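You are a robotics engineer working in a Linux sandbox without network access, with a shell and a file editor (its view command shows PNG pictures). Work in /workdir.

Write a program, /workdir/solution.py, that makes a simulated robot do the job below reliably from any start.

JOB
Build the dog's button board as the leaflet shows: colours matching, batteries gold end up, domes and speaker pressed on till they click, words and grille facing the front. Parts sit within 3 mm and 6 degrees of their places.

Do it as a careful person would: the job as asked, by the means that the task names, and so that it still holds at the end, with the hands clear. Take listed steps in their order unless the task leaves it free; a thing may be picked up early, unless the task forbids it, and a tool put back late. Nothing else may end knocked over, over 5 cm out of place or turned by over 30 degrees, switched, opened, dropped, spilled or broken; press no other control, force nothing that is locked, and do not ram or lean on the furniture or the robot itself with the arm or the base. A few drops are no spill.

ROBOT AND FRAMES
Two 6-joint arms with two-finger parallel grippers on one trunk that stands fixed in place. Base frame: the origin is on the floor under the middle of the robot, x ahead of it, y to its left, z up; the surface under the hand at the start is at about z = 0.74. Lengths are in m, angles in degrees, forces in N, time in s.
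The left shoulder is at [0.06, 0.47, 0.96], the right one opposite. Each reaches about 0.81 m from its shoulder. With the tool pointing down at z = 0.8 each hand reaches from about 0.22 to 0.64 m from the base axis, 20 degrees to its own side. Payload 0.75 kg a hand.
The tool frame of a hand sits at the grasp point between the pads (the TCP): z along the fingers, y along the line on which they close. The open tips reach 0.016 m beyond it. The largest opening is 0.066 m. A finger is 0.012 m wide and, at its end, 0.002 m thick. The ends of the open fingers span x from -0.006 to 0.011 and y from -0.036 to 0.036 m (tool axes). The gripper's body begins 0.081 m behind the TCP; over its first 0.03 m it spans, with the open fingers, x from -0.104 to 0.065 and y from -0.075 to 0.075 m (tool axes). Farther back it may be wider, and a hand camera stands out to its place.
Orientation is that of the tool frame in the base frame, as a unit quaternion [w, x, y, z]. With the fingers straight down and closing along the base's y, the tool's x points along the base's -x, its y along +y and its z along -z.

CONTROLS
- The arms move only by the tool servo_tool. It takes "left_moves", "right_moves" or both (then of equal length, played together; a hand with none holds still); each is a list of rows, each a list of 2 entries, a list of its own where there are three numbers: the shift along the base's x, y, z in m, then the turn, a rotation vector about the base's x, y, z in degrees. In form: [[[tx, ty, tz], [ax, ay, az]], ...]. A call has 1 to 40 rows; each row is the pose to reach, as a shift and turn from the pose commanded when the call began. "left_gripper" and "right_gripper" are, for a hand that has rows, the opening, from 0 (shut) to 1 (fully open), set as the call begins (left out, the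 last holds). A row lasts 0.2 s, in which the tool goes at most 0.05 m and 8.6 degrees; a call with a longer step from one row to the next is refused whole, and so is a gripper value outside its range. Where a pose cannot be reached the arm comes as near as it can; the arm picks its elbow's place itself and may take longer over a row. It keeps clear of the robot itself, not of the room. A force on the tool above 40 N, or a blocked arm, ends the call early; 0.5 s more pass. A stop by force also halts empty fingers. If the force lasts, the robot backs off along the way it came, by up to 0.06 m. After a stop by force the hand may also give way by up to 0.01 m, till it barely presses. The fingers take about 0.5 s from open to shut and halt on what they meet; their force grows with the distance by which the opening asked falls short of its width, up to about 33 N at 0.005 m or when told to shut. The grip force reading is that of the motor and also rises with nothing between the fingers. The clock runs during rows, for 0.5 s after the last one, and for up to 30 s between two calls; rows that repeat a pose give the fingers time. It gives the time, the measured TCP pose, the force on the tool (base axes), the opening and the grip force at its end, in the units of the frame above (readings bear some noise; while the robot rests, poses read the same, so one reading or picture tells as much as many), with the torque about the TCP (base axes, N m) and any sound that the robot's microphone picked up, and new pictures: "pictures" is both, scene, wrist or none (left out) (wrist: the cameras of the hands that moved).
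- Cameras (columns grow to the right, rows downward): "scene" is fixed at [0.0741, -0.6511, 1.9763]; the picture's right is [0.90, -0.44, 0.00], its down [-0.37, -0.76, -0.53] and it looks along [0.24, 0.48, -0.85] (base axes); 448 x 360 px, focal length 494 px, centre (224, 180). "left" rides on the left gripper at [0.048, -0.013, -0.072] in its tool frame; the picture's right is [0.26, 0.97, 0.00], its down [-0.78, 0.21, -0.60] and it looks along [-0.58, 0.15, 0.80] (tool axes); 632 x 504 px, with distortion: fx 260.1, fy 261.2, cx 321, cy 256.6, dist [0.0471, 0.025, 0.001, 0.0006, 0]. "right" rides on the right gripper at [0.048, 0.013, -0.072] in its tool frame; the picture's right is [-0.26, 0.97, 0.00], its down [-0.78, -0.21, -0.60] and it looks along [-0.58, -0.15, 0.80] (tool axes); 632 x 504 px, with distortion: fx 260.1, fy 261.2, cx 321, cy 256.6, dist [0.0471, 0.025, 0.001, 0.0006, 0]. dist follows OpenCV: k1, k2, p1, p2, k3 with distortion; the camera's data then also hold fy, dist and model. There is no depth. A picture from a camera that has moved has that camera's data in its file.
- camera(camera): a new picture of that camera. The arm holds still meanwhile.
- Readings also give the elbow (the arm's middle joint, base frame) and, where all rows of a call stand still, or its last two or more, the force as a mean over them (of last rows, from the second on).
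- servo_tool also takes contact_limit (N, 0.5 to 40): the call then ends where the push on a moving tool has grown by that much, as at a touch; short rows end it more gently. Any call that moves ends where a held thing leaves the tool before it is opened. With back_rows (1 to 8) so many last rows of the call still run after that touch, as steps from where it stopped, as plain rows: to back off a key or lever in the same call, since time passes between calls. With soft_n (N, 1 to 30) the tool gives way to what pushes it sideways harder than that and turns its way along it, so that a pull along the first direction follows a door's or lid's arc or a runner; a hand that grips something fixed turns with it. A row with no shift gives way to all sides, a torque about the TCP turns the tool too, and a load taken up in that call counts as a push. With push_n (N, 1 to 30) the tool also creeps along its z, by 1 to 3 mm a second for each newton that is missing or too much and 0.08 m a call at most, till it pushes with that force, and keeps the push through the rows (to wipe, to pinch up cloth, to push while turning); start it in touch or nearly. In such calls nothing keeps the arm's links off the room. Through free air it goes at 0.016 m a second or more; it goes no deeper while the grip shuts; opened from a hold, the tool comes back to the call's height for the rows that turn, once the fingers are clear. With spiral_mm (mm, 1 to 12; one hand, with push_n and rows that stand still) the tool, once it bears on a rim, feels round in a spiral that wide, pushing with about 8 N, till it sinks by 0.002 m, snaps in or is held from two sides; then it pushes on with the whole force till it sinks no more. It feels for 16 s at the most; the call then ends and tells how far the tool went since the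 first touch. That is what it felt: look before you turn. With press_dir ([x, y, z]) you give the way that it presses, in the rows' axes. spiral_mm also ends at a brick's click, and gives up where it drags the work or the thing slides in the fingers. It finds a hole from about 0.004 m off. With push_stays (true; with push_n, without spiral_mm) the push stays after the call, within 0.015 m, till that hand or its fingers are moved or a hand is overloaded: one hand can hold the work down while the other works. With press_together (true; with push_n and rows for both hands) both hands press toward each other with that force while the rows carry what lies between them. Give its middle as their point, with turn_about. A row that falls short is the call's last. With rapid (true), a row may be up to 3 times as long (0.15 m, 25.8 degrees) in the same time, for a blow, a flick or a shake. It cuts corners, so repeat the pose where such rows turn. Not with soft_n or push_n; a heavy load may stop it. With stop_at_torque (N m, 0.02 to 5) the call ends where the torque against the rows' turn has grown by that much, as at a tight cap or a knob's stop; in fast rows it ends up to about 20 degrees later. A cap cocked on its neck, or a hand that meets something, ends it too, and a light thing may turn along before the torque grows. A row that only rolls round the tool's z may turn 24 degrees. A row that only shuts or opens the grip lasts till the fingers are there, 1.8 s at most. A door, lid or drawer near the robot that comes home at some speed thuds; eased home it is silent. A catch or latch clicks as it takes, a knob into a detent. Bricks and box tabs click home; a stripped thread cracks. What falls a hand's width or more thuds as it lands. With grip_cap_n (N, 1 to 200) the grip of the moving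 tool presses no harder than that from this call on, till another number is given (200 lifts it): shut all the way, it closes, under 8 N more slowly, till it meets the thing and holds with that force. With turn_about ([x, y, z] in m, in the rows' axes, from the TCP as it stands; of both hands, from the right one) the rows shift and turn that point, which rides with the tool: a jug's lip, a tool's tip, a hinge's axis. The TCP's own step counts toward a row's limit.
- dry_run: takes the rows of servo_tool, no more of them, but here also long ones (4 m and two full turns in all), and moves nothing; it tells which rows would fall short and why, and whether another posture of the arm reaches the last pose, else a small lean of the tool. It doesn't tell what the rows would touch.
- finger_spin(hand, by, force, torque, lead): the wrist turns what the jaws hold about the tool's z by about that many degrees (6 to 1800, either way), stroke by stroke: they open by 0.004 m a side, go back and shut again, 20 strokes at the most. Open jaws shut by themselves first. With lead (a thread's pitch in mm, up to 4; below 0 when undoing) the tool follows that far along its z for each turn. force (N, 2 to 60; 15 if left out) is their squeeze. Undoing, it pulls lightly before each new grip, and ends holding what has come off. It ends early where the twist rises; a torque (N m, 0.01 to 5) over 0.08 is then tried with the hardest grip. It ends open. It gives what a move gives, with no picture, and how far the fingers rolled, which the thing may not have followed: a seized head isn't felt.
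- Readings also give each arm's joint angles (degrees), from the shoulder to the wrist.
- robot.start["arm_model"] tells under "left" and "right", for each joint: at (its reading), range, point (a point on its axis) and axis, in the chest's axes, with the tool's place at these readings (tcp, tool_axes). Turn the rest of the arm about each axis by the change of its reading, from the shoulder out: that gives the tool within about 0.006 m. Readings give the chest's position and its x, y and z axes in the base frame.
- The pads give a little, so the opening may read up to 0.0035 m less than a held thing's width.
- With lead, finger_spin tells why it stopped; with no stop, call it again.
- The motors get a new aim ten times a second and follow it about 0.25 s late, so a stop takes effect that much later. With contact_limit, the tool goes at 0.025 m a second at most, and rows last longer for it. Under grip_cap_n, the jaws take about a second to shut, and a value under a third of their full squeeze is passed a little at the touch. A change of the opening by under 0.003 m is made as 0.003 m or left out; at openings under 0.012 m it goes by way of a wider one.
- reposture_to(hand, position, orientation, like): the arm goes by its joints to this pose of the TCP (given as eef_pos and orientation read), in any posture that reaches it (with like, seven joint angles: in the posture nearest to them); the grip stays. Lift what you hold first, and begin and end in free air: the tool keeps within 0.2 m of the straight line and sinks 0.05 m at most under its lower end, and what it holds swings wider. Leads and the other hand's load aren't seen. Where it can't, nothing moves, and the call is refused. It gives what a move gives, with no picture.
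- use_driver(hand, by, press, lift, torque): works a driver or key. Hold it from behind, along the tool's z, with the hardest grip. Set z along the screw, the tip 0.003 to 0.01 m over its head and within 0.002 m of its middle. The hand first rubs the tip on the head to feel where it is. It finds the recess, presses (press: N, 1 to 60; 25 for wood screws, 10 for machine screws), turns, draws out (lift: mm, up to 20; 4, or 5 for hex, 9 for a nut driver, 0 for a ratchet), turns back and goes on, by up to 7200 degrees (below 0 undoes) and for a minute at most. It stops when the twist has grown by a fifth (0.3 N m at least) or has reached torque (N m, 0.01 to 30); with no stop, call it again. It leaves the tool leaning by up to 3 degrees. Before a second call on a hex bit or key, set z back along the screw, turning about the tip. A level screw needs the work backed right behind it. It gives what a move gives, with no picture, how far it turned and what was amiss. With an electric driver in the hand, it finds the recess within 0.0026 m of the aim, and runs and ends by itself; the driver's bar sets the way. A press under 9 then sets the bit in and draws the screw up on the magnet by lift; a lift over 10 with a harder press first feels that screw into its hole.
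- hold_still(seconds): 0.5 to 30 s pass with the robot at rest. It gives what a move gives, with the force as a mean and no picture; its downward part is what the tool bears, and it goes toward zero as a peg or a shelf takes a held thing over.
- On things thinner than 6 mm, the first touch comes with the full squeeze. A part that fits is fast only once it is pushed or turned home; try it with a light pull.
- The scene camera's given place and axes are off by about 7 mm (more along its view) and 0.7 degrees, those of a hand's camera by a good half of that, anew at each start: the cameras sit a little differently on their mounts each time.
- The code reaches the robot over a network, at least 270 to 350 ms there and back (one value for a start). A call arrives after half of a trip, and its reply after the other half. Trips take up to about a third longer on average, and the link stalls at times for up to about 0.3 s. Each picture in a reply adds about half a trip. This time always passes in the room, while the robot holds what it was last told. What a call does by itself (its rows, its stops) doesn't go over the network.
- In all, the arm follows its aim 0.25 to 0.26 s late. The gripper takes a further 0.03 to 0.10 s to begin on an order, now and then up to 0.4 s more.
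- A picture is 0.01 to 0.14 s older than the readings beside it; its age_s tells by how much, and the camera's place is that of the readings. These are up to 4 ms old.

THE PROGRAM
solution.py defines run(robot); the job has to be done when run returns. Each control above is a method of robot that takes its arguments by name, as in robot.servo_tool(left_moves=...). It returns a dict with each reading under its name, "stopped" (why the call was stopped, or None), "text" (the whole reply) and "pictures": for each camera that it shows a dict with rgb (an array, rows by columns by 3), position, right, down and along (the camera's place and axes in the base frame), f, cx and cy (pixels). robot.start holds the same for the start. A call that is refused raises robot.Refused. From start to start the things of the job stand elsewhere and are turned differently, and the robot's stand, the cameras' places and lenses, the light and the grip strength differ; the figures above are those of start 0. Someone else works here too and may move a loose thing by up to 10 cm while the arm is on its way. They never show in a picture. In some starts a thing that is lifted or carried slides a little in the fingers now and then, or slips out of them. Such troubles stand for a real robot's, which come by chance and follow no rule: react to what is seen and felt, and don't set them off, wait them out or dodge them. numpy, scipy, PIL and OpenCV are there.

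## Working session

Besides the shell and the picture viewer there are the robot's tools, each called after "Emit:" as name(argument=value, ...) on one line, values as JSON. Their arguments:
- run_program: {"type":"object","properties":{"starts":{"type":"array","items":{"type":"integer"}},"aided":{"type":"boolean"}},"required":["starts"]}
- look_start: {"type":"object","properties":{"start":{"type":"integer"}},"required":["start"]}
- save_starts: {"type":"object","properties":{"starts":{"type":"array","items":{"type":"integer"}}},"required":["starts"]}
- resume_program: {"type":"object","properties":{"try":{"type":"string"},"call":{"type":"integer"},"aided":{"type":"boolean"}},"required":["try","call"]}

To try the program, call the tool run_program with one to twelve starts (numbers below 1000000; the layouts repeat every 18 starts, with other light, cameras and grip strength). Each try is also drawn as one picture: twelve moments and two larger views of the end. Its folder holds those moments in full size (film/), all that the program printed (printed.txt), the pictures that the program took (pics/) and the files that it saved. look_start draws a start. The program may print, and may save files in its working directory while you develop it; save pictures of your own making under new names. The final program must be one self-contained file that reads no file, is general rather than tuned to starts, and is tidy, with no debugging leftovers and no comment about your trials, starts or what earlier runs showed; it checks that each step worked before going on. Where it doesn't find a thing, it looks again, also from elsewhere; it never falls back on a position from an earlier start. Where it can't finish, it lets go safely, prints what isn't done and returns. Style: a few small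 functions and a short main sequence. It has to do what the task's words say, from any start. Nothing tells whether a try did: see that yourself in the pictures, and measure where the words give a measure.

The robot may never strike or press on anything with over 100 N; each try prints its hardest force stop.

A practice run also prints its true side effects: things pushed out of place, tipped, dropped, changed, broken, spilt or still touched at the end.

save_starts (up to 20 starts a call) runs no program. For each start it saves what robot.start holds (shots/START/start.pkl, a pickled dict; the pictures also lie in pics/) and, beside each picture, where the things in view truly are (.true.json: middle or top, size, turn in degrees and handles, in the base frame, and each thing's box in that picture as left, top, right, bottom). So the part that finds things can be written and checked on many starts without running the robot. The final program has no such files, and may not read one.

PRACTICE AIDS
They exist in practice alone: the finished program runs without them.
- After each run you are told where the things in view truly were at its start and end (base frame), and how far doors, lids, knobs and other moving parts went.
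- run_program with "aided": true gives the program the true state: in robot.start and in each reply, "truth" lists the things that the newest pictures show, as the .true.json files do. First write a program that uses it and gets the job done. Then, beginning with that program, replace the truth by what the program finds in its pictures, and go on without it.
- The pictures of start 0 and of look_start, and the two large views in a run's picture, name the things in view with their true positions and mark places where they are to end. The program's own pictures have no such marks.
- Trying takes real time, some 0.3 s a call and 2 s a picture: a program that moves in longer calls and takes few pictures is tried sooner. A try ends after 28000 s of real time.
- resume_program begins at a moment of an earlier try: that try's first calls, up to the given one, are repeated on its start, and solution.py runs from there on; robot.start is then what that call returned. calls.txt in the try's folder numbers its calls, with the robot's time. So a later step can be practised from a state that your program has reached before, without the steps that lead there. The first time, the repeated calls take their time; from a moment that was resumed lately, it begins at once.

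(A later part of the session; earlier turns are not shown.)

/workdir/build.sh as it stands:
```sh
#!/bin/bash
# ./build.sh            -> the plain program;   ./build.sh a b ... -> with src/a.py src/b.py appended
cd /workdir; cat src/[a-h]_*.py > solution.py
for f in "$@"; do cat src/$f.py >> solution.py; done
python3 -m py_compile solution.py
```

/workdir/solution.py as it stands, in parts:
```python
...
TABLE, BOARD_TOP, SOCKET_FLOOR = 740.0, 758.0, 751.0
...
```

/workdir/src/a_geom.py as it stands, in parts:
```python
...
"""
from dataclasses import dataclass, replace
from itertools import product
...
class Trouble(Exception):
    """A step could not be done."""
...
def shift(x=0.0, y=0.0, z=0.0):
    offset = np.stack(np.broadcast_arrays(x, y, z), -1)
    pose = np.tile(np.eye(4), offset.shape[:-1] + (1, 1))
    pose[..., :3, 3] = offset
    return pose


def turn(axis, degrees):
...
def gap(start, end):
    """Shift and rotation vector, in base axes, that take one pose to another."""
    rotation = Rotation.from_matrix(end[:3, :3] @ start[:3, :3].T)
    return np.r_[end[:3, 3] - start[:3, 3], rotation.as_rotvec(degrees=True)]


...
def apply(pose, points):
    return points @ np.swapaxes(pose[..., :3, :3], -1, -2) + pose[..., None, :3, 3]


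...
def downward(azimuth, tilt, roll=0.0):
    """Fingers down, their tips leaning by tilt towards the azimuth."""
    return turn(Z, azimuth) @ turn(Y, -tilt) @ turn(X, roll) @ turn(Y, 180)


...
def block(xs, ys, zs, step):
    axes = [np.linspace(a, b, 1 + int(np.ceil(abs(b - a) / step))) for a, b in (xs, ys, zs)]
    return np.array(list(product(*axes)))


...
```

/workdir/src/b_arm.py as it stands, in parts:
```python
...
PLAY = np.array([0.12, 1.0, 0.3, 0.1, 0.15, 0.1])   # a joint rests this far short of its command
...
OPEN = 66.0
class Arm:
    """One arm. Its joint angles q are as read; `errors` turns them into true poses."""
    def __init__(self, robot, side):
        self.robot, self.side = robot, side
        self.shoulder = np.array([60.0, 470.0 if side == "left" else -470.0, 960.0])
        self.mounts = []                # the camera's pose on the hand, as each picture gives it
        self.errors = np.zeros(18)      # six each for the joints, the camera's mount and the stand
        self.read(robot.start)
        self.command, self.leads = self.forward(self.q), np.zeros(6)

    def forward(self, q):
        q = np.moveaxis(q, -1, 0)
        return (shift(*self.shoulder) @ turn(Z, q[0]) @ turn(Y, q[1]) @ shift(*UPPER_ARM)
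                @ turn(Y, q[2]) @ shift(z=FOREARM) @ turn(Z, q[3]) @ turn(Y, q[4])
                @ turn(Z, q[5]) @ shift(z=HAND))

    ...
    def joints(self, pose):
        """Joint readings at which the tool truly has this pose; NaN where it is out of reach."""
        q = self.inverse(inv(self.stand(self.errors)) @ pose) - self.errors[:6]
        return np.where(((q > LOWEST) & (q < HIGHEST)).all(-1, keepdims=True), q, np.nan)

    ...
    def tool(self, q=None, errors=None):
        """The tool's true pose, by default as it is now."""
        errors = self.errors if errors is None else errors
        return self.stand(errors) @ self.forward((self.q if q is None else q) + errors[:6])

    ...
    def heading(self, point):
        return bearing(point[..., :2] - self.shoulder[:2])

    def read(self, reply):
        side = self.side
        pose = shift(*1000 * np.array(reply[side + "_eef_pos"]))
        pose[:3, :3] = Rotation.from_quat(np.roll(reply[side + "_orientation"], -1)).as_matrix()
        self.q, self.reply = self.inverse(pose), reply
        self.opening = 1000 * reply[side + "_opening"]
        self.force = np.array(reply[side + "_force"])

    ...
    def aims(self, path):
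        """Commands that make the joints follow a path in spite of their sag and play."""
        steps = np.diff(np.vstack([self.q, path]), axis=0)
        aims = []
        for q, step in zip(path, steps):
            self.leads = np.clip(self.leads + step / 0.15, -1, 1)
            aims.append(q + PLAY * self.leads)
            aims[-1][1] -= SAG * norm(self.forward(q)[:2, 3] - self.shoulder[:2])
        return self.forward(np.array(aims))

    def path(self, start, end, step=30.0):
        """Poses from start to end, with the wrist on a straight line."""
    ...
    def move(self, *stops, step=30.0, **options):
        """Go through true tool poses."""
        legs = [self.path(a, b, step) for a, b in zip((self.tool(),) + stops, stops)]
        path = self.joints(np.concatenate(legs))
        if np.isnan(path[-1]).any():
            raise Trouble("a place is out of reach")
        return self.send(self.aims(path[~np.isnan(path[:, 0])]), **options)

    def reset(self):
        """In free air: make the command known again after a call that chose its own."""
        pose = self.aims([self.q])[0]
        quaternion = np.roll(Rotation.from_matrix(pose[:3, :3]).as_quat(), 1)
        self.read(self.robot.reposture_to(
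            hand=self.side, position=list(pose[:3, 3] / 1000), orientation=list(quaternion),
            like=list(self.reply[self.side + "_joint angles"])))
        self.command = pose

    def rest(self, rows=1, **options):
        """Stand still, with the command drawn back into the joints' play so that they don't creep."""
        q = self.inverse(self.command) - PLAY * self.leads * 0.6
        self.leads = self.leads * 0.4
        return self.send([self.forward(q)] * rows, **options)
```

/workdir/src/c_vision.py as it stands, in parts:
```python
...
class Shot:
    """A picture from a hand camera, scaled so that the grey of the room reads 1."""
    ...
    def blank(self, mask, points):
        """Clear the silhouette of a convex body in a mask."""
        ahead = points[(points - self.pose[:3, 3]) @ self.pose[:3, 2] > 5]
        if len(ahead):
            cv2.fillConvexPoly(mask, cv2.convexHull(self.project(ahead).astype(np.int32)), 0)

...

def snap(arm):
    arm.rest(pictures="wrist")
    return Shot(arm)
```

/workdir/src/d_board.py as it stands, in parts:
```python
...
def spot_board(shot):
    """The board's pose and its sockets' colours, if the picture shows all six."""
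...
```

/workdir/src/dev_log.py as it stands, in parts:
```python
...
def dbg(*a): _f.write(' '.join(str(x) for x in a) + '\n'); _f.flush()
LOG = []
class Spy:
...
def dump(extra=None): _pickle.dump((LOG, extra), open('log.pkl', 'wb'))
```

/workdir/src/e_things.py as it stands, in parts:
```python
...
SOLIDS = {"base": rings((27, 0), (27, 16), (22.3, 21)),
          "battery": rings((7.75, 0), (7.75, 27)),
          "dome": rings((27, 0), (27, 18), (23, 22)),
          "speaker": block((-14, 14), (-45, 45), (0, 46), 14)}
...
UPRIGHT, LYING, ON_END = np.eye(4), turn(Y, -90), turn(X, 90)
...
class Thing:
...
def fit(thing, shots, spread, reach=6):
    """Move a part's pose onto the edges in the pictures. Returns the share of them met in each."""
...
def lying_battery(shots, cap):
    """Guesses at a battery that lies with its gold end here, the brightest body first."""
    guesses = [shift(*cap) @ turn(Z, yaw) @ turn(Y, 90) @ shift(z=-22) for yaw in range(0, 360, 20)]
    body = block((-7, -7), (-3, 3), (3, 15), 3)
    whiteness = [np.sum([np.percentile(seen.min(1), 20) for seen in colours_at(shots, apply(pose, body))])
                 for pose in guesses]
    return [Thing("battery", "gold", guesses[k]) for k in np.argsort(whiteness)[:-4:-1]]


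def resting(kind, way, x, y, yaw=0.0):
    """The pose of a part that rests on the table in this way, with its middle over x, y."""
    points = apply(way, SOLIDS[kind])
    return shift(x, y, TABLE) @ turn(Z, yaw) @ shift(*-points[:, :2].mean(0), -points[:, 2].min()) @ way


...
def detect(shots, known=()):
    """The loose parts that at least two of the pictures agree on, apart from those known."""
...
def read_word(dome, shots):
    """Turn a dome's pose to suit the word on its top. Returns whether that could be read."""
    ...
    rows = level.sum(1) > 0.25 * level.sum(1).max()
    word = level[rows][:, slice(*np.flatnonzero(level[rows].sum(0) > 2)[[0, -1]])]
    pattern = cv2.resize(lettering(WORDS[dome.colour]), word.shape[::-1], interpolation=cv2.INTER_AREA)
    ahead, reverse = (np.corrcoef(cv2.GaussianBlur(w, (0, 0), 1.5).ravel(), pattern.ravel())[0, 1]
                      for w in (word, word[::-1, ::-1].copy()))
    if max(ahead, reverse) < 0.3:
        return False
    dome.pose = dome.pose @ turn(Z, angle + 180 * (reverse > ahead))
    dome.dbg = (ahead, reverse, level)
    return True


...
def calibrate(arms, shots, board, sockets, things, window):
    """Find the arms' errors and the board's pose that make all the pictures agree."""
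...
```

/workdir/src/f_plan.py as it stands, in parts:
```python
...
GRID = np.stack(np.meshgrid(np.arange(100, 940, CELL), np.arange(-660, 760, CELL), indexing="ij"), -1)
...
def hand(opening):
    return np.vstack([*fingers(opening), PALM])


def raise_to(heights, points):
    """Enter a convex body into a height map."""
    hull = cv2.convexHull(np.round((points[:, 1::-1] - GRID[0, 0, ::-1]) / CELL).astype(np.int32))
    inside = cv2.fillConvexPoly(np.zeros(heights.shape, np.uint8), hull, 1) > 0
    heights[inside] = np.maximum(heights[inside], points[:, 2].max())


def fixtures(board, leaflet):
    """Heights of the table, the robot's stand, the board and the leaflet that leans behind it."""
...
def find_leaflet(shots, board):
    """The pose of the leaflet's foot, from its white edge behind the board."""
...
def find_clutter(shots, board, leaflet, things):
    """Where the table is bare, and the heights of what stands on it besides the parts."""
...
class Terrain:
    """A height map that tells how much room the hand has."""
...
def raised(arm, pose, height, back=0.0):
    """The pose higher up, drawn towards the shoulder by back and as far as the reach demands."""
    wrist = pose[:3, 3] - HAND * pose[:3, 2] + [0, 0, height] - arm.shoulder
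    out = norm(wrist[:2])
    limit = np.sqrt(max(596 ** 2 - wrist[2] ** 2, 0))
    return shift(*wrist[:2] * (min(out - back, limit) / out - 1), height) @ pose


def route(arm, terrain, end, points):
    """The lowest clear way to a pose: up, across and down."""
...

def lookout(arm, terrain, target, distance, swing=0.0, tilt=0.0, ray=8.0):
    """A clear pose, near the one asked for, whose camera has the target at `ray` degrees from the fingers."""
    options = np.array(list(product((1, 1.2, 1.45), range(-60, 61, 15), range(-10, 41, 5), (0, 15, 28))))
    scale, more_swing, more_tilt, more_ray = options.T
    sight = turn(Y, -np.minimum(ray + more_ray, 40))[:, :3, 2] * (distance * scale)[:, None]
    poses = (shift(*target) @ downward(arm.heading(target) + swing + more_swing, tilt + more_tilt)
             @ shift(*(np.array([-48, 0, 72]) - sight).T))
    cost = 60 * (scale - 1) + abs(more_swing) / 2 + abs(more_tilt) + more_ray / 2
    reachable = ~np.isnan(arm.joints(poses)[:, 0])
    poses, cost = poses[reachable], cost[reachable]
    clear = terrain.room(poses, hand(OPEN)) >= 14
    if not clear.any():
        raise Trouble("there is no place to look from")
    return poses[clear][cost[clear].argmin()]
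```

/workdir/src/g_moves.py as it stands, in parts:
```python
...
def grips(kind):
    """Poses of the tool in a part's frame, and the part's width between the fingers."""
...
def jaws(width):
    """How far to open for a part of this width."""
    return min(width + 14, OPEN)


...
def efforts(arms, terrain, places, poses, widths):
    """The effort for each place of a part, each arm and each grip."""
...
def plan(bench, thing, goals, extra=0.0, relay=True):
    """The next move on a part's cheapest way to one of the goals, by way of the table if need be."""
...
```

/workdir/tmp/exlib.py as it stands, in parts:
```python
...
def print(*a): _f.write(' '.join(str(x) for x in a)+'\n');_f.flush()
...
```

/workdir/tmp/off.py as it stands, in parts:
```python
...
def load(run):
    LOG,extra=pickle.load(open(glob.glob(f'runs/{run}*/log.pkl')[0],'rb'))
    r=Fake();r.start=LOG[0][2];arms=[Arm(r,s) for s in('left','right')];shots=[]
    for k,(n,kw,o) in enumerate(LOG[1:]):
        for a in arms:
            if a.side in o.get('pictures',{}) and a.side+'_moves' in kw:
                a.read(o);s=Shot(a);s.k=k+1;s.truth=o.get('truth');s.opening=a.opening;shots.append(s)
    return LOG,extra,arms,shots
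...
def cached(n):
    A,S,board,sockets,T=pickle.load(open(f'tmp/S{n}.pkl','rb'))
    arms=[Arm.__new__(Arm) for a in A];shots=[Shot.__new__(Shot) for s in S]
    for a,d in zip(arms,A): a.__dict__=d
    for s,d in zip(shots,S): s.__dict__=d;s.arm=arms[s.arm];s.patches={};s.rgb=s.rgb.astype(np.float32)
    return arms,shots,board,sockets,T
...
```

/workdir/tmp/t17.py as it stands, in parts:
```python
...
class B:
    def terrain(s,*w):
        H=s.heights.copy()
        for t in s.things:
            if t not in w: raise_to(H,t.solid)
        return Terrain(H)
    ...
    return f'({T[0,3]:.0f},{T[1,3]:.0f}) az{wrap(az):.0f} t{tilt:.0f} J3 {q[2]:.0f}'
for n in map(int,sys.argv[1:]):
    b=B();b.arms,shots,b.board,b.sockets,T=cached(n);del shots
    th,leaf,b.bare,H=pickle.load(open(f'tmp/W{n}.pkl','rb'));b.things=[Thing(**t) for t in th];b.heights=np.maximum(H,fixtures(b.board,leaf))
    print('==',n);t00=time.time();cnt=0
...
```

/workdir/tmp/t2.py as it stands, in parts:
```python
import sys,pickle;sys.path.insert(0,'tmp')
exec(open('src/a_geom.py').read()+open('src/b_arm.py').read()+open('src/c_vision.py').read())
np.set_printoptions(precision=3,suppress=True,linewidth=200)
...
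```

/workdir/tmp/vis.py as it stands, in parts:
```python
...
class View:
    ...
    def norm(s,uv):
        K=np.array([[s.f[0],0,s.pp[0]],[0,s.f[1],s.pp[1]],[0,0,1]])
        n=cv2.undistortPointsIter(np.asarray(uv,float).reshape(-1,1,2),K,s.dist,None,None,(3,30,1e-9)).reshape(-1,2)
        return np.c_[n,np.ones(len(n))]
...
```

```bash
cd /workdir && ls src && cat src/g_moves.py && cat > tmp/t18.py <<'E'
s=open('tmp/t17.py').read();exec(s[:s.index('for n in map')])
n=7;b=B();b.arms,shots,b.board,b.sockets,T=cached(n);del shots
th,leaf,b.bare,H=pickle.load(open(f'tmp/W{n}.pkl','rb'));b.things=[Thing(**t) for t in th if t['kind']!='base'];b.heights=np.maximum(H,fixtures(b.board,leaf))
P,W=grips('battery');te=b.terrain();L=b.arms[0]
for way in (UPRIGHT,LYING):
    r=np.array([resting('battery',way,480,330,y) for y in range(0,360,10)])
    c=efforts(b.arms,te,r,P,W)[:,0].min(0).reshape(2,36,61)
    print(r[0][:3,3],[t for k,t in enumerate(range(-150,151,5)) if np.isfinite(c[0,0,k])],[t for k,t in enumerate(range(-150,151,5)) if np.isfinite(c[0,18,k])])
E
python3 tmp/t18.py
```

```text
a_geom.py
b_arm.py
c_vision.py
d_board.py
dev_log.py
e_things.py
f_plan.py
g_moves.py
x1.py
x2.py
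# ---------------------------------------------------------------- choosing grips

PAD = shift(-2.5, 0, -13)       # the tool, from the middle of the fingertips
GRIP_HEIGHTS = {"base": [12.5], "battery": [21.0, 14.0], "dome": [10.0]}
WAYS = {"base": [UPRIGHT], "dome": [UPRIGHT], "battery": [UPRIGHT, LYING],
        "speaker": [UPRIGHT, ON_END, inv(ON_END)]}


@dataclass
class Move:
    arm: Arm
    grip: np.ndarray        # the tool's pose in the part's frame
    width: float
    target: np.ndarray      # the part's pose where it is let go
    final: bool
    cost: float


def grips(kind):
    """Poses of the tool in a part's frame, and the part's width between the fingers."""
    if kind != "speaker":
        tilts = range(-150, 151, 5) if kind == "battery" else range(-45, 51, 5)
        height, azimuth, tilt = np.array(list(product(GRIP_HEIGHTS[kind], range(0, 360, 10), tilts))).T
        poses = shift(z=height) @ downward(azimuth, tilt) @ PAD
        return poses, np.full(len(poses), np.ptp(SOLIDS[kind][:, 0]))
    offset, azimuth, tilt = np.array(list(product((-30, -15, 0, 15, 30), (90, -90), range(-180, 180, 10)))).T
    across_faces = shift(0, offset, 27) @ downward(azimuth, tilt) @ PAD
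    across_height = shift(0, offset, 23) @ turn(Y, 90) @ downward(azimuth, tilt) @ PAD
    return np.concatenate([across_faces, across_height]), np.repeat([28.0, 46.0], len(offset))


def jaws(width):
    """How far to open for a part of this width."""
    return min(width + 14, OPEN)


def effort(arm, terrain, tools, width):
    """How awkward each pose of the tool is for an arm; inf where it is out of reach or touches."""
    q, costs = arm.joints(tools), np.full(len(tools), np.inf)
    reachable = np.flatnonzero((q[:, 2] > LOWEST[2] + 2) & (abs(q[:, 5]) < 160))
    for k in np.array_split(reachable, 1 + len(reachable) // 2000):
        palm = terrain.room(tools[k], PALM)
        k, palm = k[palm >= 5], palm[palm >= 5]
        tips = terrain.room(tools[k], np.vstack(fingers(jaws(width))), headroom=0.5)
        stretch, lean = np.clip(48 - q[k, 2], 0, None) / 10, 3 * (1 + tools[k, 2, 2])
        costs[k] = np.where(tips >= 2, stretch + lean + abs(q[k, 5]) / 300 + 8 / (palm + 3) + 6 / (tips + 3), np.inf)
    return costs


def efforts(arms, terrain, places, poses, widths):
    """The effort for each place of a part, each arm and each grip."""
    costs = np.full((len(places), len(arms), len(poses)), np.inf)
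    upwards = np.einsum("pi,gij->pgj", places[:, 2, :3], poses[:, :3, :3])
    for width in set(widths):
        p, g = np.nonzero((upwards[..., Z] < -0.45) & (abs(upwards[..., Y]) < 0.22) & (widths == width))
        tools = places[p] @ poses[g]
        keys = (tools.reshape(-1, 16) @ np.sqrt(np.arange(2, 18))).round(6)
        _, first, same = np.unique(keys, return_index=True, return_inverse=True)
        for a, arm in enumerate(arms):
            costs[p, a, g] = effort(arm, terrain, tools[first], width)[same]
    pads = (poses @ inv(PAD))[:, :3, 3]
    return costs + abs(pads[:, 1]) / 100 + (pads[:, 2].max() - pads[:, 2]) / 20


def free_spots(bare, heights, size, arms):
    """Places with room for a part: many between the arms, and a few nearer to each."""
    room = CELL * cv2.distanceTransform(np.uint8(bare & (heights <= TABLE)), cv2.DIST_L2, 5)
    reach = np.array([norm(GRID - arm.shoulder[:2], axis=-1) for arm in arms])
    spots = []
    for distance in [reach.max(0)] * 14 + [abs(reach[0] - 480), abs(reach[1] - 480)] * 3:
        merit = np.where(room > size + 4, 2 * np.minimum(room, size + 14) - distance, -np.inf)
        if merit.max() > -np.inf:
            spots.append(GRID.reshape(-1, 2)[merit.argmax()])
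            room[norm(GRID - spots[-1], axis=-1) < 22] = 0
    return spots


def plan(bench, thing, goals, extra=0.0, relay=True):
    """The next move on a part's cheapest way to one of the goals, by way of the table if need be."""
    poses, widths = grips(thing.kind)
    terrain = bench.terrain(thing)
    picking = efforts(bench.arms, terrain, thing.pose[None], poses, widths)[0]
    onward = efforts(bench.arms, terrain, goals, poses, widths)
    onward += np.reshape(extra, (-1, 1, 1))
    places = goals
    if relay and (picking + onward).min() > 8:
        ways = WAYS[thing.kind][:1 if thing.upright else None]
        spots = free_spots(bench.bare, terrain.heights, 48 if thing.kind == "speaker" else RADIUS[thing.kind] + 2, bench.arms)
        yaws = range(0, 360, 20 if thing.kind == "speaker" else 10)
        rests = np.array([resting(thing.kind, way, *spot, yaw) for way, spot, yaw in product(ways, spots, yaws)])
        staging, direct = efforts(bench.arms, terrain, rests, poses, widths), onward
        for _ in range(3):
            to_go = 3 + (staging + onward.min(0)).min((1, 2), keepdims=True)
            onward = np.concatenate([direct, staging + to_go])
        places = np.concatenate([goals, rests])
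    total = picking + onward
    p, a, g = np.unravel_index(total.argmin(), total.shape)
    return Move(bench.arms[a], poses[g], widths[g], places[p], p < len(goals), total[p, a, g])


[480. 330. 740.] [-45, -40, -35, -30, -25, -20, -15, -10, -5, 0, 5, 10, 15, 20, 25, 30, 35, 40, 45, 50, 55, 60] [-45, -40, -35, -30, -25, -20, -15, -10, -5, 0, 5, 10, 15, 20, 25, 30, 35, 40, 45, 50, 55, 60]
[493.5 330.  747.8] [-130, -125, -120, -115, -110, -105, -100, -95, -90, -85, -80, -75, -70, -65, -60, -55, -50, -45, -40] [50, 55, 60, 65, 70, 75, 80, 85, 90, 95, 100, 105, 110, 115, 120, 125, 130, 135, 140]
```

```bash
cd /workdir && python3 - <<'E'
p='src/e_things.py';s=open(p).read()
s=s.replace('''    guesses = [shift(*cap) @ turn(Z, yaw) @ turn(Y, 90) @ shift(z=-22) for yaw in range(0, 360, 20)]
    body = block((-7, -7), (-3, 3), (3, 15), 3)''','''    guesses = [shift(*cap) @ turn(Z, yaw) @ LYING @ shift(z=-22) for yaw in range(0, 360, 20)]
    body = block((7, 7), (-3, 3), (3, 15), 3)''')
s=s.replace("    dome.dbg = (ahead, reverse, level)\n","")
open(p,'w').write(s)
p='src/b_arm.py';s=open(p).read()
s=s.replace('''self.command, self.leads = self.forward(self.q), np.zeros(6)''','''self.command, self.leads, self.trim = self.forward(self.q), np.zeros(6), np.zeros(6)''')
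s=s.replace("aims.append(q + PLAY * self.leads)","aims.append(q + PLAY * self.leads + self.trim)")
s=s.replace('''    def reset(self):''','''    def creep(self, pose, **options):
        """Go a short way, making up for what the joints fell short on the last move."""
        self.trim = self.trim + np.clip(self.wanted - self.q, -1.5, 1.5)
        return self.move(pose, step=6, **options)

    def reset(self):''')
s=s.replace('''        steps = np.diff(np.vstack([self.q, path]), axis=0)
''','''        steps, self.wanted = np.diff(np.vstack([self.q, path]), axis=0), path[-1]
''')
open(p,'w').write(s)
p='src/f_plan.py';s=open(p).read()
s=s.replace("def lookout(arm, terrain, target, distance, swing=0.0, tilt=0.0, ray=8.0):","def lookout(arm, terrain, target, distance, azimuth, tilt, ray):")
s=s.replace("downward(arm.heading(target) + swing + more_swing,","downward(azimuth + more_swing,")
open(p,'w').write(s)
E
cat > src/h_bench.py <<'E'
# ---------------------------------------------------------------- the work bench

# Views for the left arm, mirrored for the right: x and y from the board, distance, azimuth, tilt, ray.
BOARD_VIEWS = [(-21, 0, 300, 40, 0, 30), (-21, 0, 260, 5, -5, 38), (-21, 0, 230, -15, 15, 8),
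               (-21, 0, 250, -45, 28, 8), (-21, 0, 280, -45, -20, 40), (-21, 0, 250, -80, 20, 8),
               (-21, 0, 250, -95, 0, 36), (-21, 0, 260, -145, -15, 8)]
TABLE_VIEWS = [(-200, 40, 280, -20, -20, 12), (-190, 130, 260, 15, 5, 10), (-200, 230, 300, -10, -20, 12),
               (-190, 300, 260, 10, 0, 14), (-190, 400, 300, -25, -20, 12), (-70, 370, 280, 20, -20, 12),
               (-60, 220, 260, 0, -15, 12), (50, 250, 280, 10, 0, 10), (110, 380, 300, -20, -15, 14)]
SEATS = {"base": 0.0, "battery": 6.0, "dome": 16.0}     # a part's foot above its socket's floor
SLOT = np.array([78.15, 0.0, SOCKET_FLOOR - TABLE])


class Bench:
    """The two arms, and what is known of the table before them."""

    def __init__(self, robot):
        self.arms = [Arm(robot, side) for side in ("left", "right")]
        self.busy = set(self.arms)
        self.things, self.leaflet = [], None
        self.heights = np.full(GRID.shape[:2], TABLE + 210)
        for arm in self.arms:
            arm.reset()

    def terrain(self, *without):
        heights = self.heights.copy()
        for thing in self.things:
            if thing not in without:
                raise_to(heights, thing.solid)
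        return Terrain(heights)

    def park(self, arm):
        home = shift(330, arm.shoulder[1], 1030) @ downward(0, 0)
        arm.move(*route(arm, self.terrain(), home, hand(OPEN)), step=40)
        self.busy.discard(arm)

    def go(self, arm, pose, terrain, points, **options):
        """Take one arm to a pose, with the other out of its way."""
        for other in self.busy - {arm}:
            self.park(other)
        self.busy.add(arm)
        arm.trim = np.zeros(6)
        return arm.move(*route(arm, terrain, pose, points), step=40, **options)

    def snap(self, arm):
        arm.rest(pictures="wrist")
        shot = Shot(arm)
        if self.leaflet is not None:
            shot.blank(shot.clear, apply(self.leaflet, LEAFLET))
        return shot

    def look(self, arm, target, distance, azimuth, tilt, ray):
        terrain = self.terrain()
        pose = lookout(arm, terrain, target, distance, azimuth, tilt, ray)
        self.go(arm, pose, terrain, hand(OPEN), opening=OPEN)
        return self.snap(arm)

    def tour(self, views):
        """Pictures from both hands of the places round the board."""
        shots = []
        for arm, side in zip(self.arms, (1, -1)):
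            for x, y, distance, azimuth, tilt, ray in views:
                with suppress(Trouble):
                    target = apply(self.board, np.array([x, side * y, 0]))[0]
                    shots.append(self.look(arm, target, distance, side * azimuth, tilt, ray))
        return shots

    def find_board(self):
        for distance, y, x in product((380, 440), (70, -60, 200), (490, 400, 580)):
            with suppress(Trouble):
                found = spot_board(self.look(self.arms[0], np.array([x, y, TABLE]), distance, -15, 15, 8))
                if found:
                    return found
        raise Trouble("the board was not found")

    def survey(self):
        """Look the table over, calibrate the arms on it, and find the parts."""
        self.board, self.sockets = self.find_board()
        self.heights = np.maximum(fixtures(self.board, self.board @ shift(120)), TABLE + 100)
        shots = self.tour(BOARD_VIEWS + TABLE_VIEWS)
        for window in (40, 8):
            self.board = calibrate(self.arms, shots, self.board, self.sockets, [], window)
        leaflet = find_leaflet(shots, self.board)
        for shot in shots:
            shot.blank(shot.clear, apply(leaflet, LEAFLET))
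        self.things = detect(shots)
        marks = [thing for thing in self.things if thing.kind in ("base", "dome")]
        board = calibrate(self.arms, shots, self.board, self.sockets, marks, 6)
        self.board, self.leaflet = board, board @ inv(self.board) @ leaflet
        for thing in self.things:
            fit(thing, shots, thing.freedom)
            if thing.kind == "dome":
                read_word(thing, shots)
        self.bare, clutter = find_clutter(shots, self.board, self.leaflet, self.things)
        self.heights = np.maximum(clutter, fixtures(self.board, self.leaflet))

    def seats(self, thing):
        """The poses in which a part would be in its place."""
        if thing.kind == "speaker":
            return self.board[None] @ shift(*SLOT)
        taken = [other.pose[:3, 3] for other in self.things if other.fitted and other.kind == thing.kind]
        seats = [self.board @ shift(*socket) @ shift(z=SEATS[thing.kind])
                 for colour, socket in self.sockets.items() if thing.colour in (colour, "gold")]
        yaws = [0] if thing.kind == "dome" else range(0, 360, 10)
        return np.array([seat @ turn(Z, yaw) for seat in seats for yaw in yaws
                         if all(norm(seat[:3, 3] - place) > 20 for place in taken)])


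E
sed -i 's/^from dataclasses import/from contextlib import suppress\nfrom dataclasses import/' src/a_geom.py
python3 - <<'E'
p='/workdir/src/c_vision.py';s=open(p).read()
a=s.index('def snap(arm)');s=s[:a]
open(p,'w').write(s)
E
cat > src/x3.py <<'E'
def run(robot):
    robot = Spy(robot)
    try: main(robot)
    finally: dump()
def truth(arm, name, near):
    T=[t for t in arm.reply.get('truth') or [] if name in t['name']]
    if T:
        t=min(T,key=lambda t:norm(np.array(t['centre'])*1000-near));return np.array(t['centre'])*1000,[v for k,v in t.items() if 'yaw' in k or 'turn' in k]
def note(tag,arm,pose):
    dbg('  ',tag.ljust(8),len(LOG)-1,'miss',gap(pose,arm.tool()),'F',arm.force,'open',round(arm.opening,1),arm.reply['stopped'] or '',[l for l in arm.reply['text'].split('\n') if 'sound' in l or 'went' in l or 'click' in l])
def pick(b,thing,m):
    arm=m.arm
    b.go(arm,raised(arm,thing.pose@m.grip,45),b.terrain(),hand(OPEN),opening=OPEN)
    shot=b.snap(arm);p0=thing.pose
    sh=fit(thing,[shot],np.multiply(thing.freedom,(1,1,0,1,1,1)),10);dbg('   look',sh,gap(p0,thing.pose))
    goal=thing.pose@m.grip
    note('hover',arm,raised(arm,goal,45))
    arm.creep(raised(arm,goal,14),opening=jaws(m.width));note('near',arm,raised(arm,goal,14))
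    arm.creep(goal);note('at',arm,goal)
    arm.rest(4,opening=0);note('shut',arm,goal)
    held=inv(arm.tool())@thing.pose;held[1,3]=inv(m.grip)[1,3]
    arm.move(raised(arm,goal,35),step=12)
    return inspect(b,arm,thing,held)
def inspect(b,arm,thing,held):
    shot=b.snap(arm);thing.pose=arm.tool()@held
    sh=fit(thing,[shot],(3,3,3,3,3,0),10);new=inv(arm.tool())@thing.pose
    dbg('   inhand',len(LOG)-1,sh,gap(held,new),'open',round(arm.opening,1))
    return new
DEPTH={'base':7,'battery':15,'dome':5,'speaker':7}
def place(b,thing,m,held):
    arm=m.arm;seat=shift(z=-3)@m.target if m.final else m.target;d=DEPTH[thing.kind]*m.final
    pts=np.vstack([hand(m.width),apply(held,SOLIDS[thing.kind][::3])])
    b.go(arm,raised(arm,seat@inv(held),d+30),b.terrain(thing),pts)
    held=inspect(b,arm,thing,held);at=lambda h:shift(z=d+h)@seat@inv(held)
    note('hover',arm,at(30))
    arm.creep(at(12));note('near',arm,at(12))
    arm.creep(at(4));note('near',arm,at(4))
    arm.creep(at(-d-3),contact_limit=4);note('land',arm,at(-d))
    up=(arm.tool()@held)[2,3]-seat[2,3];spi=False
    if m.final and up>d-2:
        arm.rest(3,push_n=15,spiral_mm=5,press_dir=[0,0,-1]);note('spiral',arm,at(-d));spi=True
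    elif m.final:
        arm.rest(8,push_n=15,press_dir=[0,0,-1]);note('push',arm,at(-d));spi=True
    if spi: arm.command=arm.aims([arm.q])[0]
    thing.pose=arm.tool()@held
    arm.rest(3,opening=jaws(m.width));note('open',arm,at(-d))
    arm.move(raised(arm,arm.tool(),45),step=10)
    arm.reset()
    shot=b.snap(arm);thing.pose=seat;thing.fitted=m.final
    sh=fit(thing,[shot],(3,3,3,3,3,0),6);dbg('   after',len(LOG)-1,sh,gap(seat,thing.pose),truth(arm,thing.kind,thing.middle),truth(arm,'board',thing.middle));thing.pose=seat
def main(robot):
    b=Bench(robot);b.survey();dbg([sum(t.kind==k for t in b.things) for k in SOLIDS],gap(np.eye(4),b.board))
    for kind in ('base','battery','dome'):
        for it in range(3):
            loose=[t for t in b.things if t.kind==kind and not t.fitted and t.upright and t.colour in('red','orange','purple','gold')]
            def goals(t):
                S=b.seats(t)
                if kind=='battery': S=np.array([s for s in S if any(o.fitted and norm(o.pose[:2,3]-s[:2,3])<10 for o in b.things)])
                return shift(z=3)@S
            ms=[(plan(b,t,goals(t)),t) for t in loose];m,t=min(ms,key=lambda e:e[0].cost)
            T=m.target@m.grip
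            dbg(t,m.arm.side,m.final,round(m.cost,1),'from',t.middle,'to',T[:3,3],'tilt',np.degrees(np.arccos(-T[2,2])).round(),m.arm.joints(T))
            place(b,t,m,pick(b,t,m))
E
./build.sh dev_log x3
```

```text
(no output)
```

Emit:
run_program(starts=[7], aided=true)

```text
start 7: the program ran to its end; ended at 498 s after 230 calls; force stops 1, the hardest at 53 N; side effects: none; picture: runs/011_start7/film.png
truly, at the start (base frame, m): button board middle [0.52, 0.14, 0.749], turned -90.0 degrees; red button base middle [0.565, 0.33, 0.75], turned -47.0 degrees; short battery middle [0.347, 0.183, 0.757], turned -24.0 degrees; yellow button base middle [0.546, 0.431, 0.75], turned -88.0 degrees; short battery middle [0.391, 0.084, 0.753], turned -166.0 degrees; blue button base middle [0.703, 0.424, 0.75], turned -151.0 degrees; short battery middle [0.372, 0.322, 0.753], turned 6.0 degrees; green button base middle [0.357, 0.38, 0.75], turned -111.0 degrees; short battery middle [0.393, 0.153, 0.748], turned 87.0 degrees; orange button base middle [0.385, 0.48, 0.75], turned -173.0 degrees; short battery middle [0.321, 0.09, 0.753], turned 179.0 degrees; purple button base middle [0.456, 0.324, 0.75], turned -33.0 degrees; short battery middle [0.306, 0.014, 0.753], turned 6.0 degrees; red dome middle [0.424, -0.134, 0.751], turned -63.0 degrees; yellow dome middle [0.616, -0.143, 0.751], turned -133.0 degrees; blue dome middle [0.415, -0.053, 0.751], turned -89.0 degrees
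truly, at the end (base frame, m): button board middle [0.523, 0.139, 0.749], turned -89.0 degrees; red button base middle [0.386, 0.161, 0.757], turned -64.0 degrees; short battery middle [0.347, 0.183, 0.757], turned -24.0 degrees; yellow button base middle [0.546, 0.431, 0.75], turned -88.0 degrees; short battery middle [0.391, 0.084, 0.753], turned -166.0 degrees; blue button base middle [0.703, 0.424, 0.75], turned -151.0 degrees; green button base middle [0.357, 0.38, 0.75], turned -111.0 degrees; short battery middle [0.401, 0.127, 0.748], turned 146.0 degrees; orange button base middle [0.464, 0.138, 0.761], turned 149.0 degrees; short battery middle [0.321, 0.09, 0.753], turned 179.0 degrees; purple button base middle [0.465, 0.061, 0.761], turned -52.0 degrees; red dome middle [0.537, 0.218, 0.77], turned -89.0 degrees; yellow dome middle [0.616, -0.143, 0.751], turned -133.0 degrees; blue dome middle [0.415, -0.053, 0.751], turned -89.0 degrees; green dome middle [0.513, -0.134, 0.751], turned -52.0 degrees; orange dome middle [0.464, 0.138, 0.778], turned -90.0 degrees
```

```bash
cd /workdir && cat runs/011*/dbg.txt
```

```text
[6, 6, 6, 1] [519.3 137.3 739.7   0.    0.   -0.2]
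purple base left True 1.7 from [455.8 322.  750.5] to [460.9  57.9 779.2] tilt 0.0 [-45.2  58.   48.8  -0.7  73.2  -3.8]
   look [1.] [-0.1  0.1  0.   0.   0.   0. ]
   hover    77 miss [-0.9  1.5 -2.4  0.2  0.4  0.1] F [-5.7  1.3  0.6] open 66.0  []
   near     78 miss [-0.8 -0.3  0.5  0.   0.1 -0. ] F [ 2.1 -1.1  1.9] open 66.0  []
   at       79 miss [-1.1 -0.9 -0.3 -0.1 -0.1 -0.3] F [ 0.5 -0.3  2.2] open 66.0  []
   shut     80 miss [-1.2 -0.8 -1.4 -0.1 -0.1 -0.3] F [ 2.8 -2.1  1.9] open 52.0  []
   inhand 82 [0.9] [-0.5 -0.2  0.1  0.8 -1.   0. ] open 52.0
   inhand 84 [0.9] [ 0.9  0.1  2.4 -0.1  3.7  0. ] open 52.0
   hover    84 miss [-0.9  0.1 -5.   2.8  3.3  0.1] F [-3.3  4.7 -0.3] open 52.0  []
   near     85 miss [-0.3  1.7 -4.6  0.3  0.1 -0. ] F [11.1 -9.4 -2.6] open 52.0  []
   near     86 miss [ 0.5 -0.4  3.  -0.2 -0.4 -0. ] F [-7.9  8.4  0.5] open 52.0  []
   land     87 miss [ 0.1 -1.1  7.3 -0.2 -0.2 -0. ] F [-2.   2.3 -0.4] open 52.0 stopped in row 3 (left hand): the force on the tool changed by as much as was asked; the commanded pose now lies on the row's line, as far along as the tool got []
   spiral   88 miss [ 1.2 -2.2 -4.2 -0.3 -1.3  0.3] F [10.2 -5.9  8.8] open 52.0  ['the left tool went since the first touch: [0.0007, -0.0013, -0.0051]']
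   open     89 miss [ 0.5 -1.6 -4.1 -0.2 -1.3  0.8] F [ 9.5 -1.1  8.7] open 65.1  []
   after 92 [0.8] [-0.4 -1.6  1.   0.3  0.4 -0. ] (array([460.,  60., 761.]), [-50.0]) (array([520., 139., 749.]), [-90.0])
orange base left True 1.7 from [385.6 477.9 750.5] to [461.2 135.9 779.2] tilt 0.0 [-39.2  46.   72.7  -0.7  61.3   2.2]
   look [1.] [0.  0.1 0.  0.  0.  0. ]
   hover    94 miss [-3.6  0.3  0.3  0.1  0.  -0. ] F [-1.9  0.2 -1.9] open 66.0  []
   near     95 miss [-2.4 -0.1 -3.4 -0.1  0.8 -0.1] F [-2.6  0.   2.4] open 66.0  []
   at       96 miss [-0.5 -0.  -0.4 -0.1  0.4  0. ] F [-1.9  0.8  3.5] open 66.0  []
   shut     97 miss [ 1.8  0.1 -0.2 -0.  -0.1  0.1] F [-3.9  0.8  0.7] open 52.4  []
   inhand 99 [1.] [-1.6  0.1 -1.   0.9  2.2 -0. ] open 52.4
   inhand 101 [0.7] [-0.1 -0.1  0.3 -0.3 -3.  -0. ] open 52.4
   hover    101 miss [-1.6  1.5  0.5 -1.4 -2.2  0.1] F [-7.4  6.7  0.9] open 52.4  []
   near     102 miss [-2.3 -0.1 -3.9 -0.   0.  -0.2] F [-9.3  5.5  0.2] open 52.4  []
   near     103 miss [-0.3  1.  -0.3  0.   0.2  0. ] F [-7.2  5.8  1.2] open 52.4  []
   land     104 miss [-0.1  0.   5.8 -0.1  0.2  0. ] F [-1.7 -0.5 -1.2] open 52.4 stopped in row 3 (left hand): the force on the tool changed by as much as was asked; the commanded pose now lies on the row's line, as far along as the tool got []
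   spiral   105 miss [ 2.3 -1.1 -1.8  0.4  2.3  0.4] F [-16.    9.5   9.9] open 52.2  ['the left tool went since the first touch: [0.0012, 0.0006, -0.0051]']
   open     106 miss [ 4.5 -0.9 -3.3  0.6  2.   0.6] F [-6.4  3.4  6.8] open 65.8  []
   after 109 [0.8] [ 1.  -0.3  1.2 -0.   0.6  0. ] (array([461., 140., 761.]), [149.0]) (array([520., 139., 749.]), [-90.0])
red base left True 1.7 from [565.6 327.6 750.5] to [539.7 213.9 779.2] tilt 0.0 [-27.5  50.4  64.   -0.8  65.6   4. ]
   look [1.] [-0.5  0.1  0.   0.   0.   0. ]
   hover    111 miss [-2.4  1.1 -4.3  0.1  0.6 -0.1] F [-5.7  0.9  0.3] open 66.0  []
   near     112 miss [0.3 0.2 0.4 0.  0.1 0.1] F [-1.2 -0.4  2.5] open 66.0  []
   at       113 miss [ 0.7  0.2  1.2 -0.  -0.2  0.1] F [ 2.7 -0.6  2.4] open 66.0  []
   shut     114 miss [ 0.9  0.1  0.8 -0.  -0.3  0.1] F [ 3.7 -0.4  3.1] open 52.2  []
   inhand 116 [0.9] [-0.4  0.1 -0.4  0.3 -0.8 -0. ] open 52.2
   inhand 118 [] [ 0. -0.  0. -0. -0.  0.] open 0.0
   hover    118 miss [-1.7  0.1 -1.7  0.5  0.5  0.2] F [-0.7  0.6 -0.9] open 0.0  []
   near     119 miss [ 1.3 -0.3  6.9 -0.4 -0.5  0.2] F [ 2.  -1.6  2. ] open 0.0  []
   near     120 miss [-0.5  2.4 -0.6 -0.1 -0.1  0.2] F [-6.   4.3  1.6] open 0.0  []
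   land     121 miss [-0.7  1.8  7.8  0.1  0.2  0.1] F [ 2.7 -0.5 -0.6] open 0.0 stopped in row 2 (left hand): the force on the tool changed by as much as was asked; the commanded pose now lies on the row's line, as far along as the tool got []
   spiral   122 miss [-1.6  1.6 -0.3 -1.1 -2.  -0.1] F [-5.9  3.5  2.4] open 0.0 stopped in row 3 (left hand): it sank and bears again, or is held from two sides; the commanded pose is now the measured one ['the left tool went since the first touch: [-0.004, 0.0012, -0.0044]']
   open     123 miss [-1.4  1.5 -0.1 -1.1 -2.  -0.1] F [ 2.9 -1.3  1.4] open 0.0  []
   after 126 [0.] [0. 0. 0. 0. 0. 0.] (array([538., 217., 806.]), [-70.0]) (array([520., 141., 749.]), [-89.0])
gold battery left True 1.7 from [304.9  12.5 753.7] to [461.2 135.9 793.7] tilt 0.0 [-39.2  44.6  72.4  -0.7  63.1   2.2]
   look [0.] [0. 0. 0. 0. 0. 0.]
   hover    128 miss [-1.1  4.4 -4.5  0.5  0.2 -0. ] F [-2.6  4.8 -0.8] open 0.0  []
   near     129 miss [ 0.6 -2.6  5.2  0.1 -0.  -0.2] F [-3.1  8.1  6.5] open 0.0  []
   at       130 miss [ 2.7 -8.8 19.1 -2.1 -0.9  0. ] F [ 1.1 -1.  26.8] open 0.0  []
   shut     131 miss [ 2.8 -9.4 19.3 -2.4 -1.   0.2] F [-2.1  1.6 18.9] open 0.0  []
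   inhand 133 [0.] [0. 0. 0. 0. 0. 0.] open 0.0
   inhand 135 [0.] [ 0.  0.  0. -0.  0. -0.] open 0.0
   hover    135 miss [-2.9  1.  -2.   0.4  0.4 -0. ] F [-2.1 -0.5 -0.1] open 0.0  []
   near     136 miss [ 0.6 -0.7  0.2  0.2 -0.2 -0.1] F [ 1.1 -2.2  1.1] open 0.0  []
   near     137 miss [ 0.2  1.   0.5 -0.3 -0.1 -0.1] F [ 2.3 -1.1  1.6] open 0.0  []
   land     138 miss [-1.1  2.  -1.7  0.3  0.8  0.3] F [ 3.8 -2.6 -0.7] open 0.0 stopped in row 4 (left hand): the force on the tool changed by as much as was asked; the commanded pose now lies on the row's line, as far along as the tool got []
   push     139 miss [  5.6  -2.7 -11.5  -1.3  -1.3   0.1] F [-1.   0.3 19.6] open 0.7  []
   open     140 miss [  5.6  -2.9 -11.3  -1.3  -1.3   0.2] F [-1.5  0.6 17.2] open 0.7  []
   after 143 [0.] [0. 0. 0. 0. 0. 0.] (array([393., 153., 748.]), [87.0]) (array([520., 141., 749.]), [-89.0])
gold battery left True 1.7 from [346.4 180.9 756.8] to [460.9  57.9 793.7] tilt 0.0 [-45.2  56.8  48.3  -0.7  74.9  -3.8]
   look [0.] [0. 0. 0. 0. 0. 0.]
   hover    145 miss [-2.1  1.3 -2.1  0.3  0.2  0. ] F [ 0.  -0.1 -1.7] open 1.2  []
   near     146 miss [ 0.9 -1.1  7.8 -0.2  0.1 -0.1] F [-3.9  2.1 19.1] open 1.4  []
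   at       147 miss [ 8.  -8.5 20.8 -2.3 -2.2 -0.1] F [-1.8  0.2 15.2] open 0.7 stopped in row 4 (left hand): the force on the tool passed its limit at 53 N (the readings are from after the stop); the commanded pose is now the measured one []
   shut     148 miss [ 5.2 -5.7 20.9 -1.6 -1.2 -0.2] F [-2.2  1.2 -2.9] open 0.7  []
   inhand 150 [0.] [0. 0. 0. 0. 0. 0.] open 0.7
   inhand 152 [0.] [-0.  0.  0.  0. -0. -0.] open 0.7
   hover    152 miss [ 6.3 -8.6 17.  -1.8 -1.7 -0.1] F [ 3.4 -4.   0.7] open 0.7  []
   near     153 miss [ 5.1 -5.3 12.2 -1.6 -1.4 -0.1] F [ 2.1 -2.7  2.9] open 0.7  []
   near     154 miss [-0.5  1.3  0.4 -0.   0.  -0. ] F [ 2.2 -2.   3.1] open 0.7  []
   land     155 miss [ 0.1  0.6 -3.3 -0.   0.   0. ] F [ 0.4 -0.8  2.4] open 0.7  []
   push     156 miss [  3.7  -2.5 -26.2  -1.   -0.8  -0.1] F [-1.5  2.6 19.7] open 0.7  []
   open     157 miss [ -1.7 -10.  -25.2  -1.7  -0.9  -0.5] F [-9.1  5.4 11.6] open 29.4  []
   after 160 [0.] [0. 0. 0. 0. 0. 0.] (array([391.,  84., 753.]), [-166.0]) (array([520., 141., 749.]), [-89.0])
gold battery left True 1.7 from [372.1 319.5 752.9] to [539.7 213.9 793.7] tilt 0.0 [-27.5  49.   63.7  -0.8  67.3   4. ]
   look [0.9] [0.1 0.1 0.  0.  0.  0. ]
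   hover    162 miss [-2.5  1.3 -3.4  0.3  0.6  0.2] F [ 1.3 -0.1  0. ] open 65.8  []
   near     163 miss [-0.1  0.2  1.8 -0.2 -0.3 -0.1] F [ 2.6 -0.1  2.5] open 29.9  []
   at       164 miss [-2.   0.9 -1.1  0.3  0.5 -0.1] F [-3.6  0.8  2.4] open 29.9  []
   shut     165 miss [-0.9  0.5 -1.1  0.2  0.4 -0.1] F [-1.2  0.9  0.5] open 14.0  []
   inhand 167 [0.9] [ 0.3 -0.2 -0.8  1.4  3.8 -0. ] open 14.0
   inhand 169 [1.] [ 0.3  0.7  0.3 -1.1  0.6  0.1] open 14.0
   hover    169 miss [-2.1  2.5 -4.3  1.7  0.3  0.4] F [-6.3  4.2 -1. ] open 14.0  []
   near     170 miss [ 1.1 -1.3  2.8 -0.2  0.  -0.2] F [ 1.9 -1.7  2.8] open 14.0  []
   near     171 miss [ 0.1  0.2 -0.3  0.   0.1 -0.1] F [ 2.5 -1.4  3. ] open 14.0  []
   land     172 miss [-0.4  0.7 -2.9  0.1  0.1 -0. ] F [-0.4 -0.2  2.6] open 14.0  []
   push     173 miss [ 5.  -1.9 -6.7 -0.7 -1.6 -0.1] F [-3.4  3.  17.4] open 14.3  []
   open     174 miss [  2.9  -0.8 -16.1  -0.4  -1.   -0.1] F [-3.3  1.7  1.4] open 29.2  []
   after 177 [0.7] [ 1.7 -1.4 -5.1  0.8  4.4 -0. ] (array([542., 216., 764.]), [4.0]) (array([520., 141., 749.]), [-89.0])
purple dome right True 2.6 from [596.5 -50.1 751. ] to [456.8  55.7 792.2] tilt 30.0 [ 50.8  55.3  57.3  10.2  36.6 -14.6]
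   look [1.] [-0.5 -0.4  0.   0.   0.   0. ]
   hover    180 miss [-0.  -1.8  1.  -0.7  0.5 -0. ] F [-9.2 -7.4  0.1] open 66.0  []
   near     181 miss [ 0.4 -0.4 -0.6 -0.1  0.1  0.1] F [2.4 2.6 2. ] open 66.0  []
   at       182 miss [-1.8 -0.8 -2.1 -0.2  0.3  0.2] F [-3.5 -3.2  2.4] open 66.0  []
   shut     183 miss [-1.1 -0.9 -3.3 -0.2  0.1  0. ] F [1.3 0.7 0.9] open 52.2  []
   inhand 185 [] [-0.  0.  0.  0.  0. -0.] open 52.2
   inhand 187 [0.9] [-1.4  0.6  0.1  0.2 -0.7 -0.1] open 52.2
   hover    187 miss [-2.  -0.6 -7.1 -0.7 -0.1  0.1] F [-0.3  0.2 -1.9] open 52.2  []
   near     188 miss [ 1.7 -0.9  4.6 -0.  -0.1 -0.1] F [-0.1 -0.6  2.6] open 52.2  []
   near     189 miss [ 1.8 -0.2  1.2  0.2 -0.3 -0.3] F [1.2 2.  1.9] open 52.2  []
   land     190 miss [-0.3 -1.   1.1 -0.2  0.2  0.1] F [-1.9 -0.1  1.2] open 52.2 stopped in row 3 (right hand): the force on the tool changed by as much as was asked; the commanded pose now lies on the row's line, as far along as the tool got []
   push     191 miss [ 2.2  1.6  0.4  0.7 -0.4  0.1] F [-15.5 -19.6  18.9] open 52.2  []
   open     192 miss [ 2.   1.9 -9.1  0.8 -0.4  0.3] F [-3.8 -3.6  4.7] open 66.0  []
   after 195 [0.6] [ 0.7  0.1  1.6 -2.1  2.2  0. ] (array([415., -53., 751.]), [-89.0]) (array([520., 141., 749.]), [-89.0])
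orange dome left True 3.9 from [510.9 -39.1 751. ] to [453.9 138.4 791.8] tilt 35.0 [-47.3  33.2 104.1  57.1  24.5 -85.9]
   look [0.9] [-0.4  0.1  0.   0.   0.   0. ]
   hover    198 miss [-0.8 -0.2 -3.3  0.7  0.9 -0.2] F [ 2.5 -3.2  0.2] open 66.0  []
   near     199 miss [-0.4  0.9  0.2  0.2  0.2  0. ] F [-1.3  0.2  2.6] open 66.0  []
   at       200 miss [-0.  -0.2 -0.2 -0.2 -0.1 -0.2] F [-6.   8.2  3.1] open 66.0  []
   shut     201 miss [ 0.8 -1.4  0.7 -0.5 -0.5  0.1] F [-0.9  1.9  0.7] open 52.2  []
   inhand 203 [1.] [-1.2  0.2  0.5  0.6 -0.8 -0.4] open 52.2
   inhand 205 [] [ 0.  0.  0.  0. -0.  0.] open 52.2
   hover    205 miss [-2.4  0.4 -3.5  0.3  0.8 -0. ] F [-0.6 -1.4  0.7] open 52.2  []
   near     206 miss [ 0.3 -0.2 -0.3  0.1  0.2  0.1] F [-0.1 -1.5  2.5] open 52.2  []
   near     207 miss [ 0.6 -0.9  0.1  0.   0.1 -0.4] F [ 0.9 -2.8  3.3] open 52.2  []
   land     208 miss [ 0.7 -0.1  0.8 -0.3 -0.1  0.2] F [-1.7  2.8  2.2] open 52.2 stopped in row 3 (left hand): the force on the tool changed by as much as was asked; the commanded pose now lies on the row's line, as far along as the tool got []
   push     209 miss [ 4.6 -2.7 -0.8 -1.1 -1.8  0.1] F [-12.7   9.4  18.4] open 52.2  []
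   open     210 miss [ 3.  -3.6 -6.  -1.5 -1.3  0.2] F [-2.   2.1  1.6] open 66.0  []
   after 213 [0.3] [-1.6 -1.   1.6 -1.2 -3.8  0. ] (array([415., -53., 751.]), [-89.0]) (array([523., 139., 749.]), [-89.0])
red dome left True 4.5 from [ 422.3 -136.1  751. ] to [538.7 221.5 791.3] tilt 40.0 [-13.   48.8  74.7 -46.9  63.  112.7]
   look [0.9] [-0.1 -0.1  0.   0.   0.   0. ]
   hover    215 miss [-1.1  2.3 -3.1  0.7  0.3 -0. ] F [-4.4  7.9  0.3] open 66.0  []
   near     216 miss [ 0.5 -0.5  2.5 -0.1 -0.2  0.1] F [-8.1 10.3  4.1] open 66.0  []
   at       217 miss [ 0.2 -1.6  1.6 -0.5 -0.2 -0.2] F [-3.2  3.9  3.3] open 66.0  []
   shut     218 miss [ 0.2 -2.   1.1 -0.5 -0.  -0.1] F [-2.  -0.1  1. ] open 52.2  []
   inhand 220 [0.9] [-1.5  0.2  0.3  0.2 -0.7 -0.1] open 52.2
   inhand 222 [0.8] [ 0.4  0.1 -0.5 -0.2  0.9  0.1] open 52.2
   hover    222 miss [-3.2  1.6 -3.8  1.3  0.3  0.1] F [-3.7  1.6  0.3] open 52.2  []
   near     223 miss [ 0.8 -0.6  0.4  0.  -0.  -0. ] F [-8.5  2.3  2.7] open 52.2  []
   near     224 miss [ 0.7 -0.1  1.4 -0.1 -0.4 -0. ] F [ 2.2 -0.8  1.9] open 52.2  []
   land     225 miss [-1.2  0.5 -1.3 -0.1  0.1 -0. ] F [ 2.8 -1.4 -1.9] open 52.2 stopped in row 3 (left hand): the force on the tool changed by as much as was asked; the commanded pose now lies on the row's line, as far along as the tool got []
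   push     226 miss [ 2.8 -2.5 -6.  -1.7 -1.6 -0.1] F [-8.2  2.9 16. ] open 52.2  []
   open     227 miss [  1.1  -0.5 -14.3  -1.   -0.7   0.4] F [-5.6  3.1  9.5] open 66.0  []
   after 230 [0.] [-0.   2.1  0.2  0.7  0.3  0. ] (array([537., 218., 770.]), [-89.0]) (array([523., 139., 749.]), [-89.0])
```

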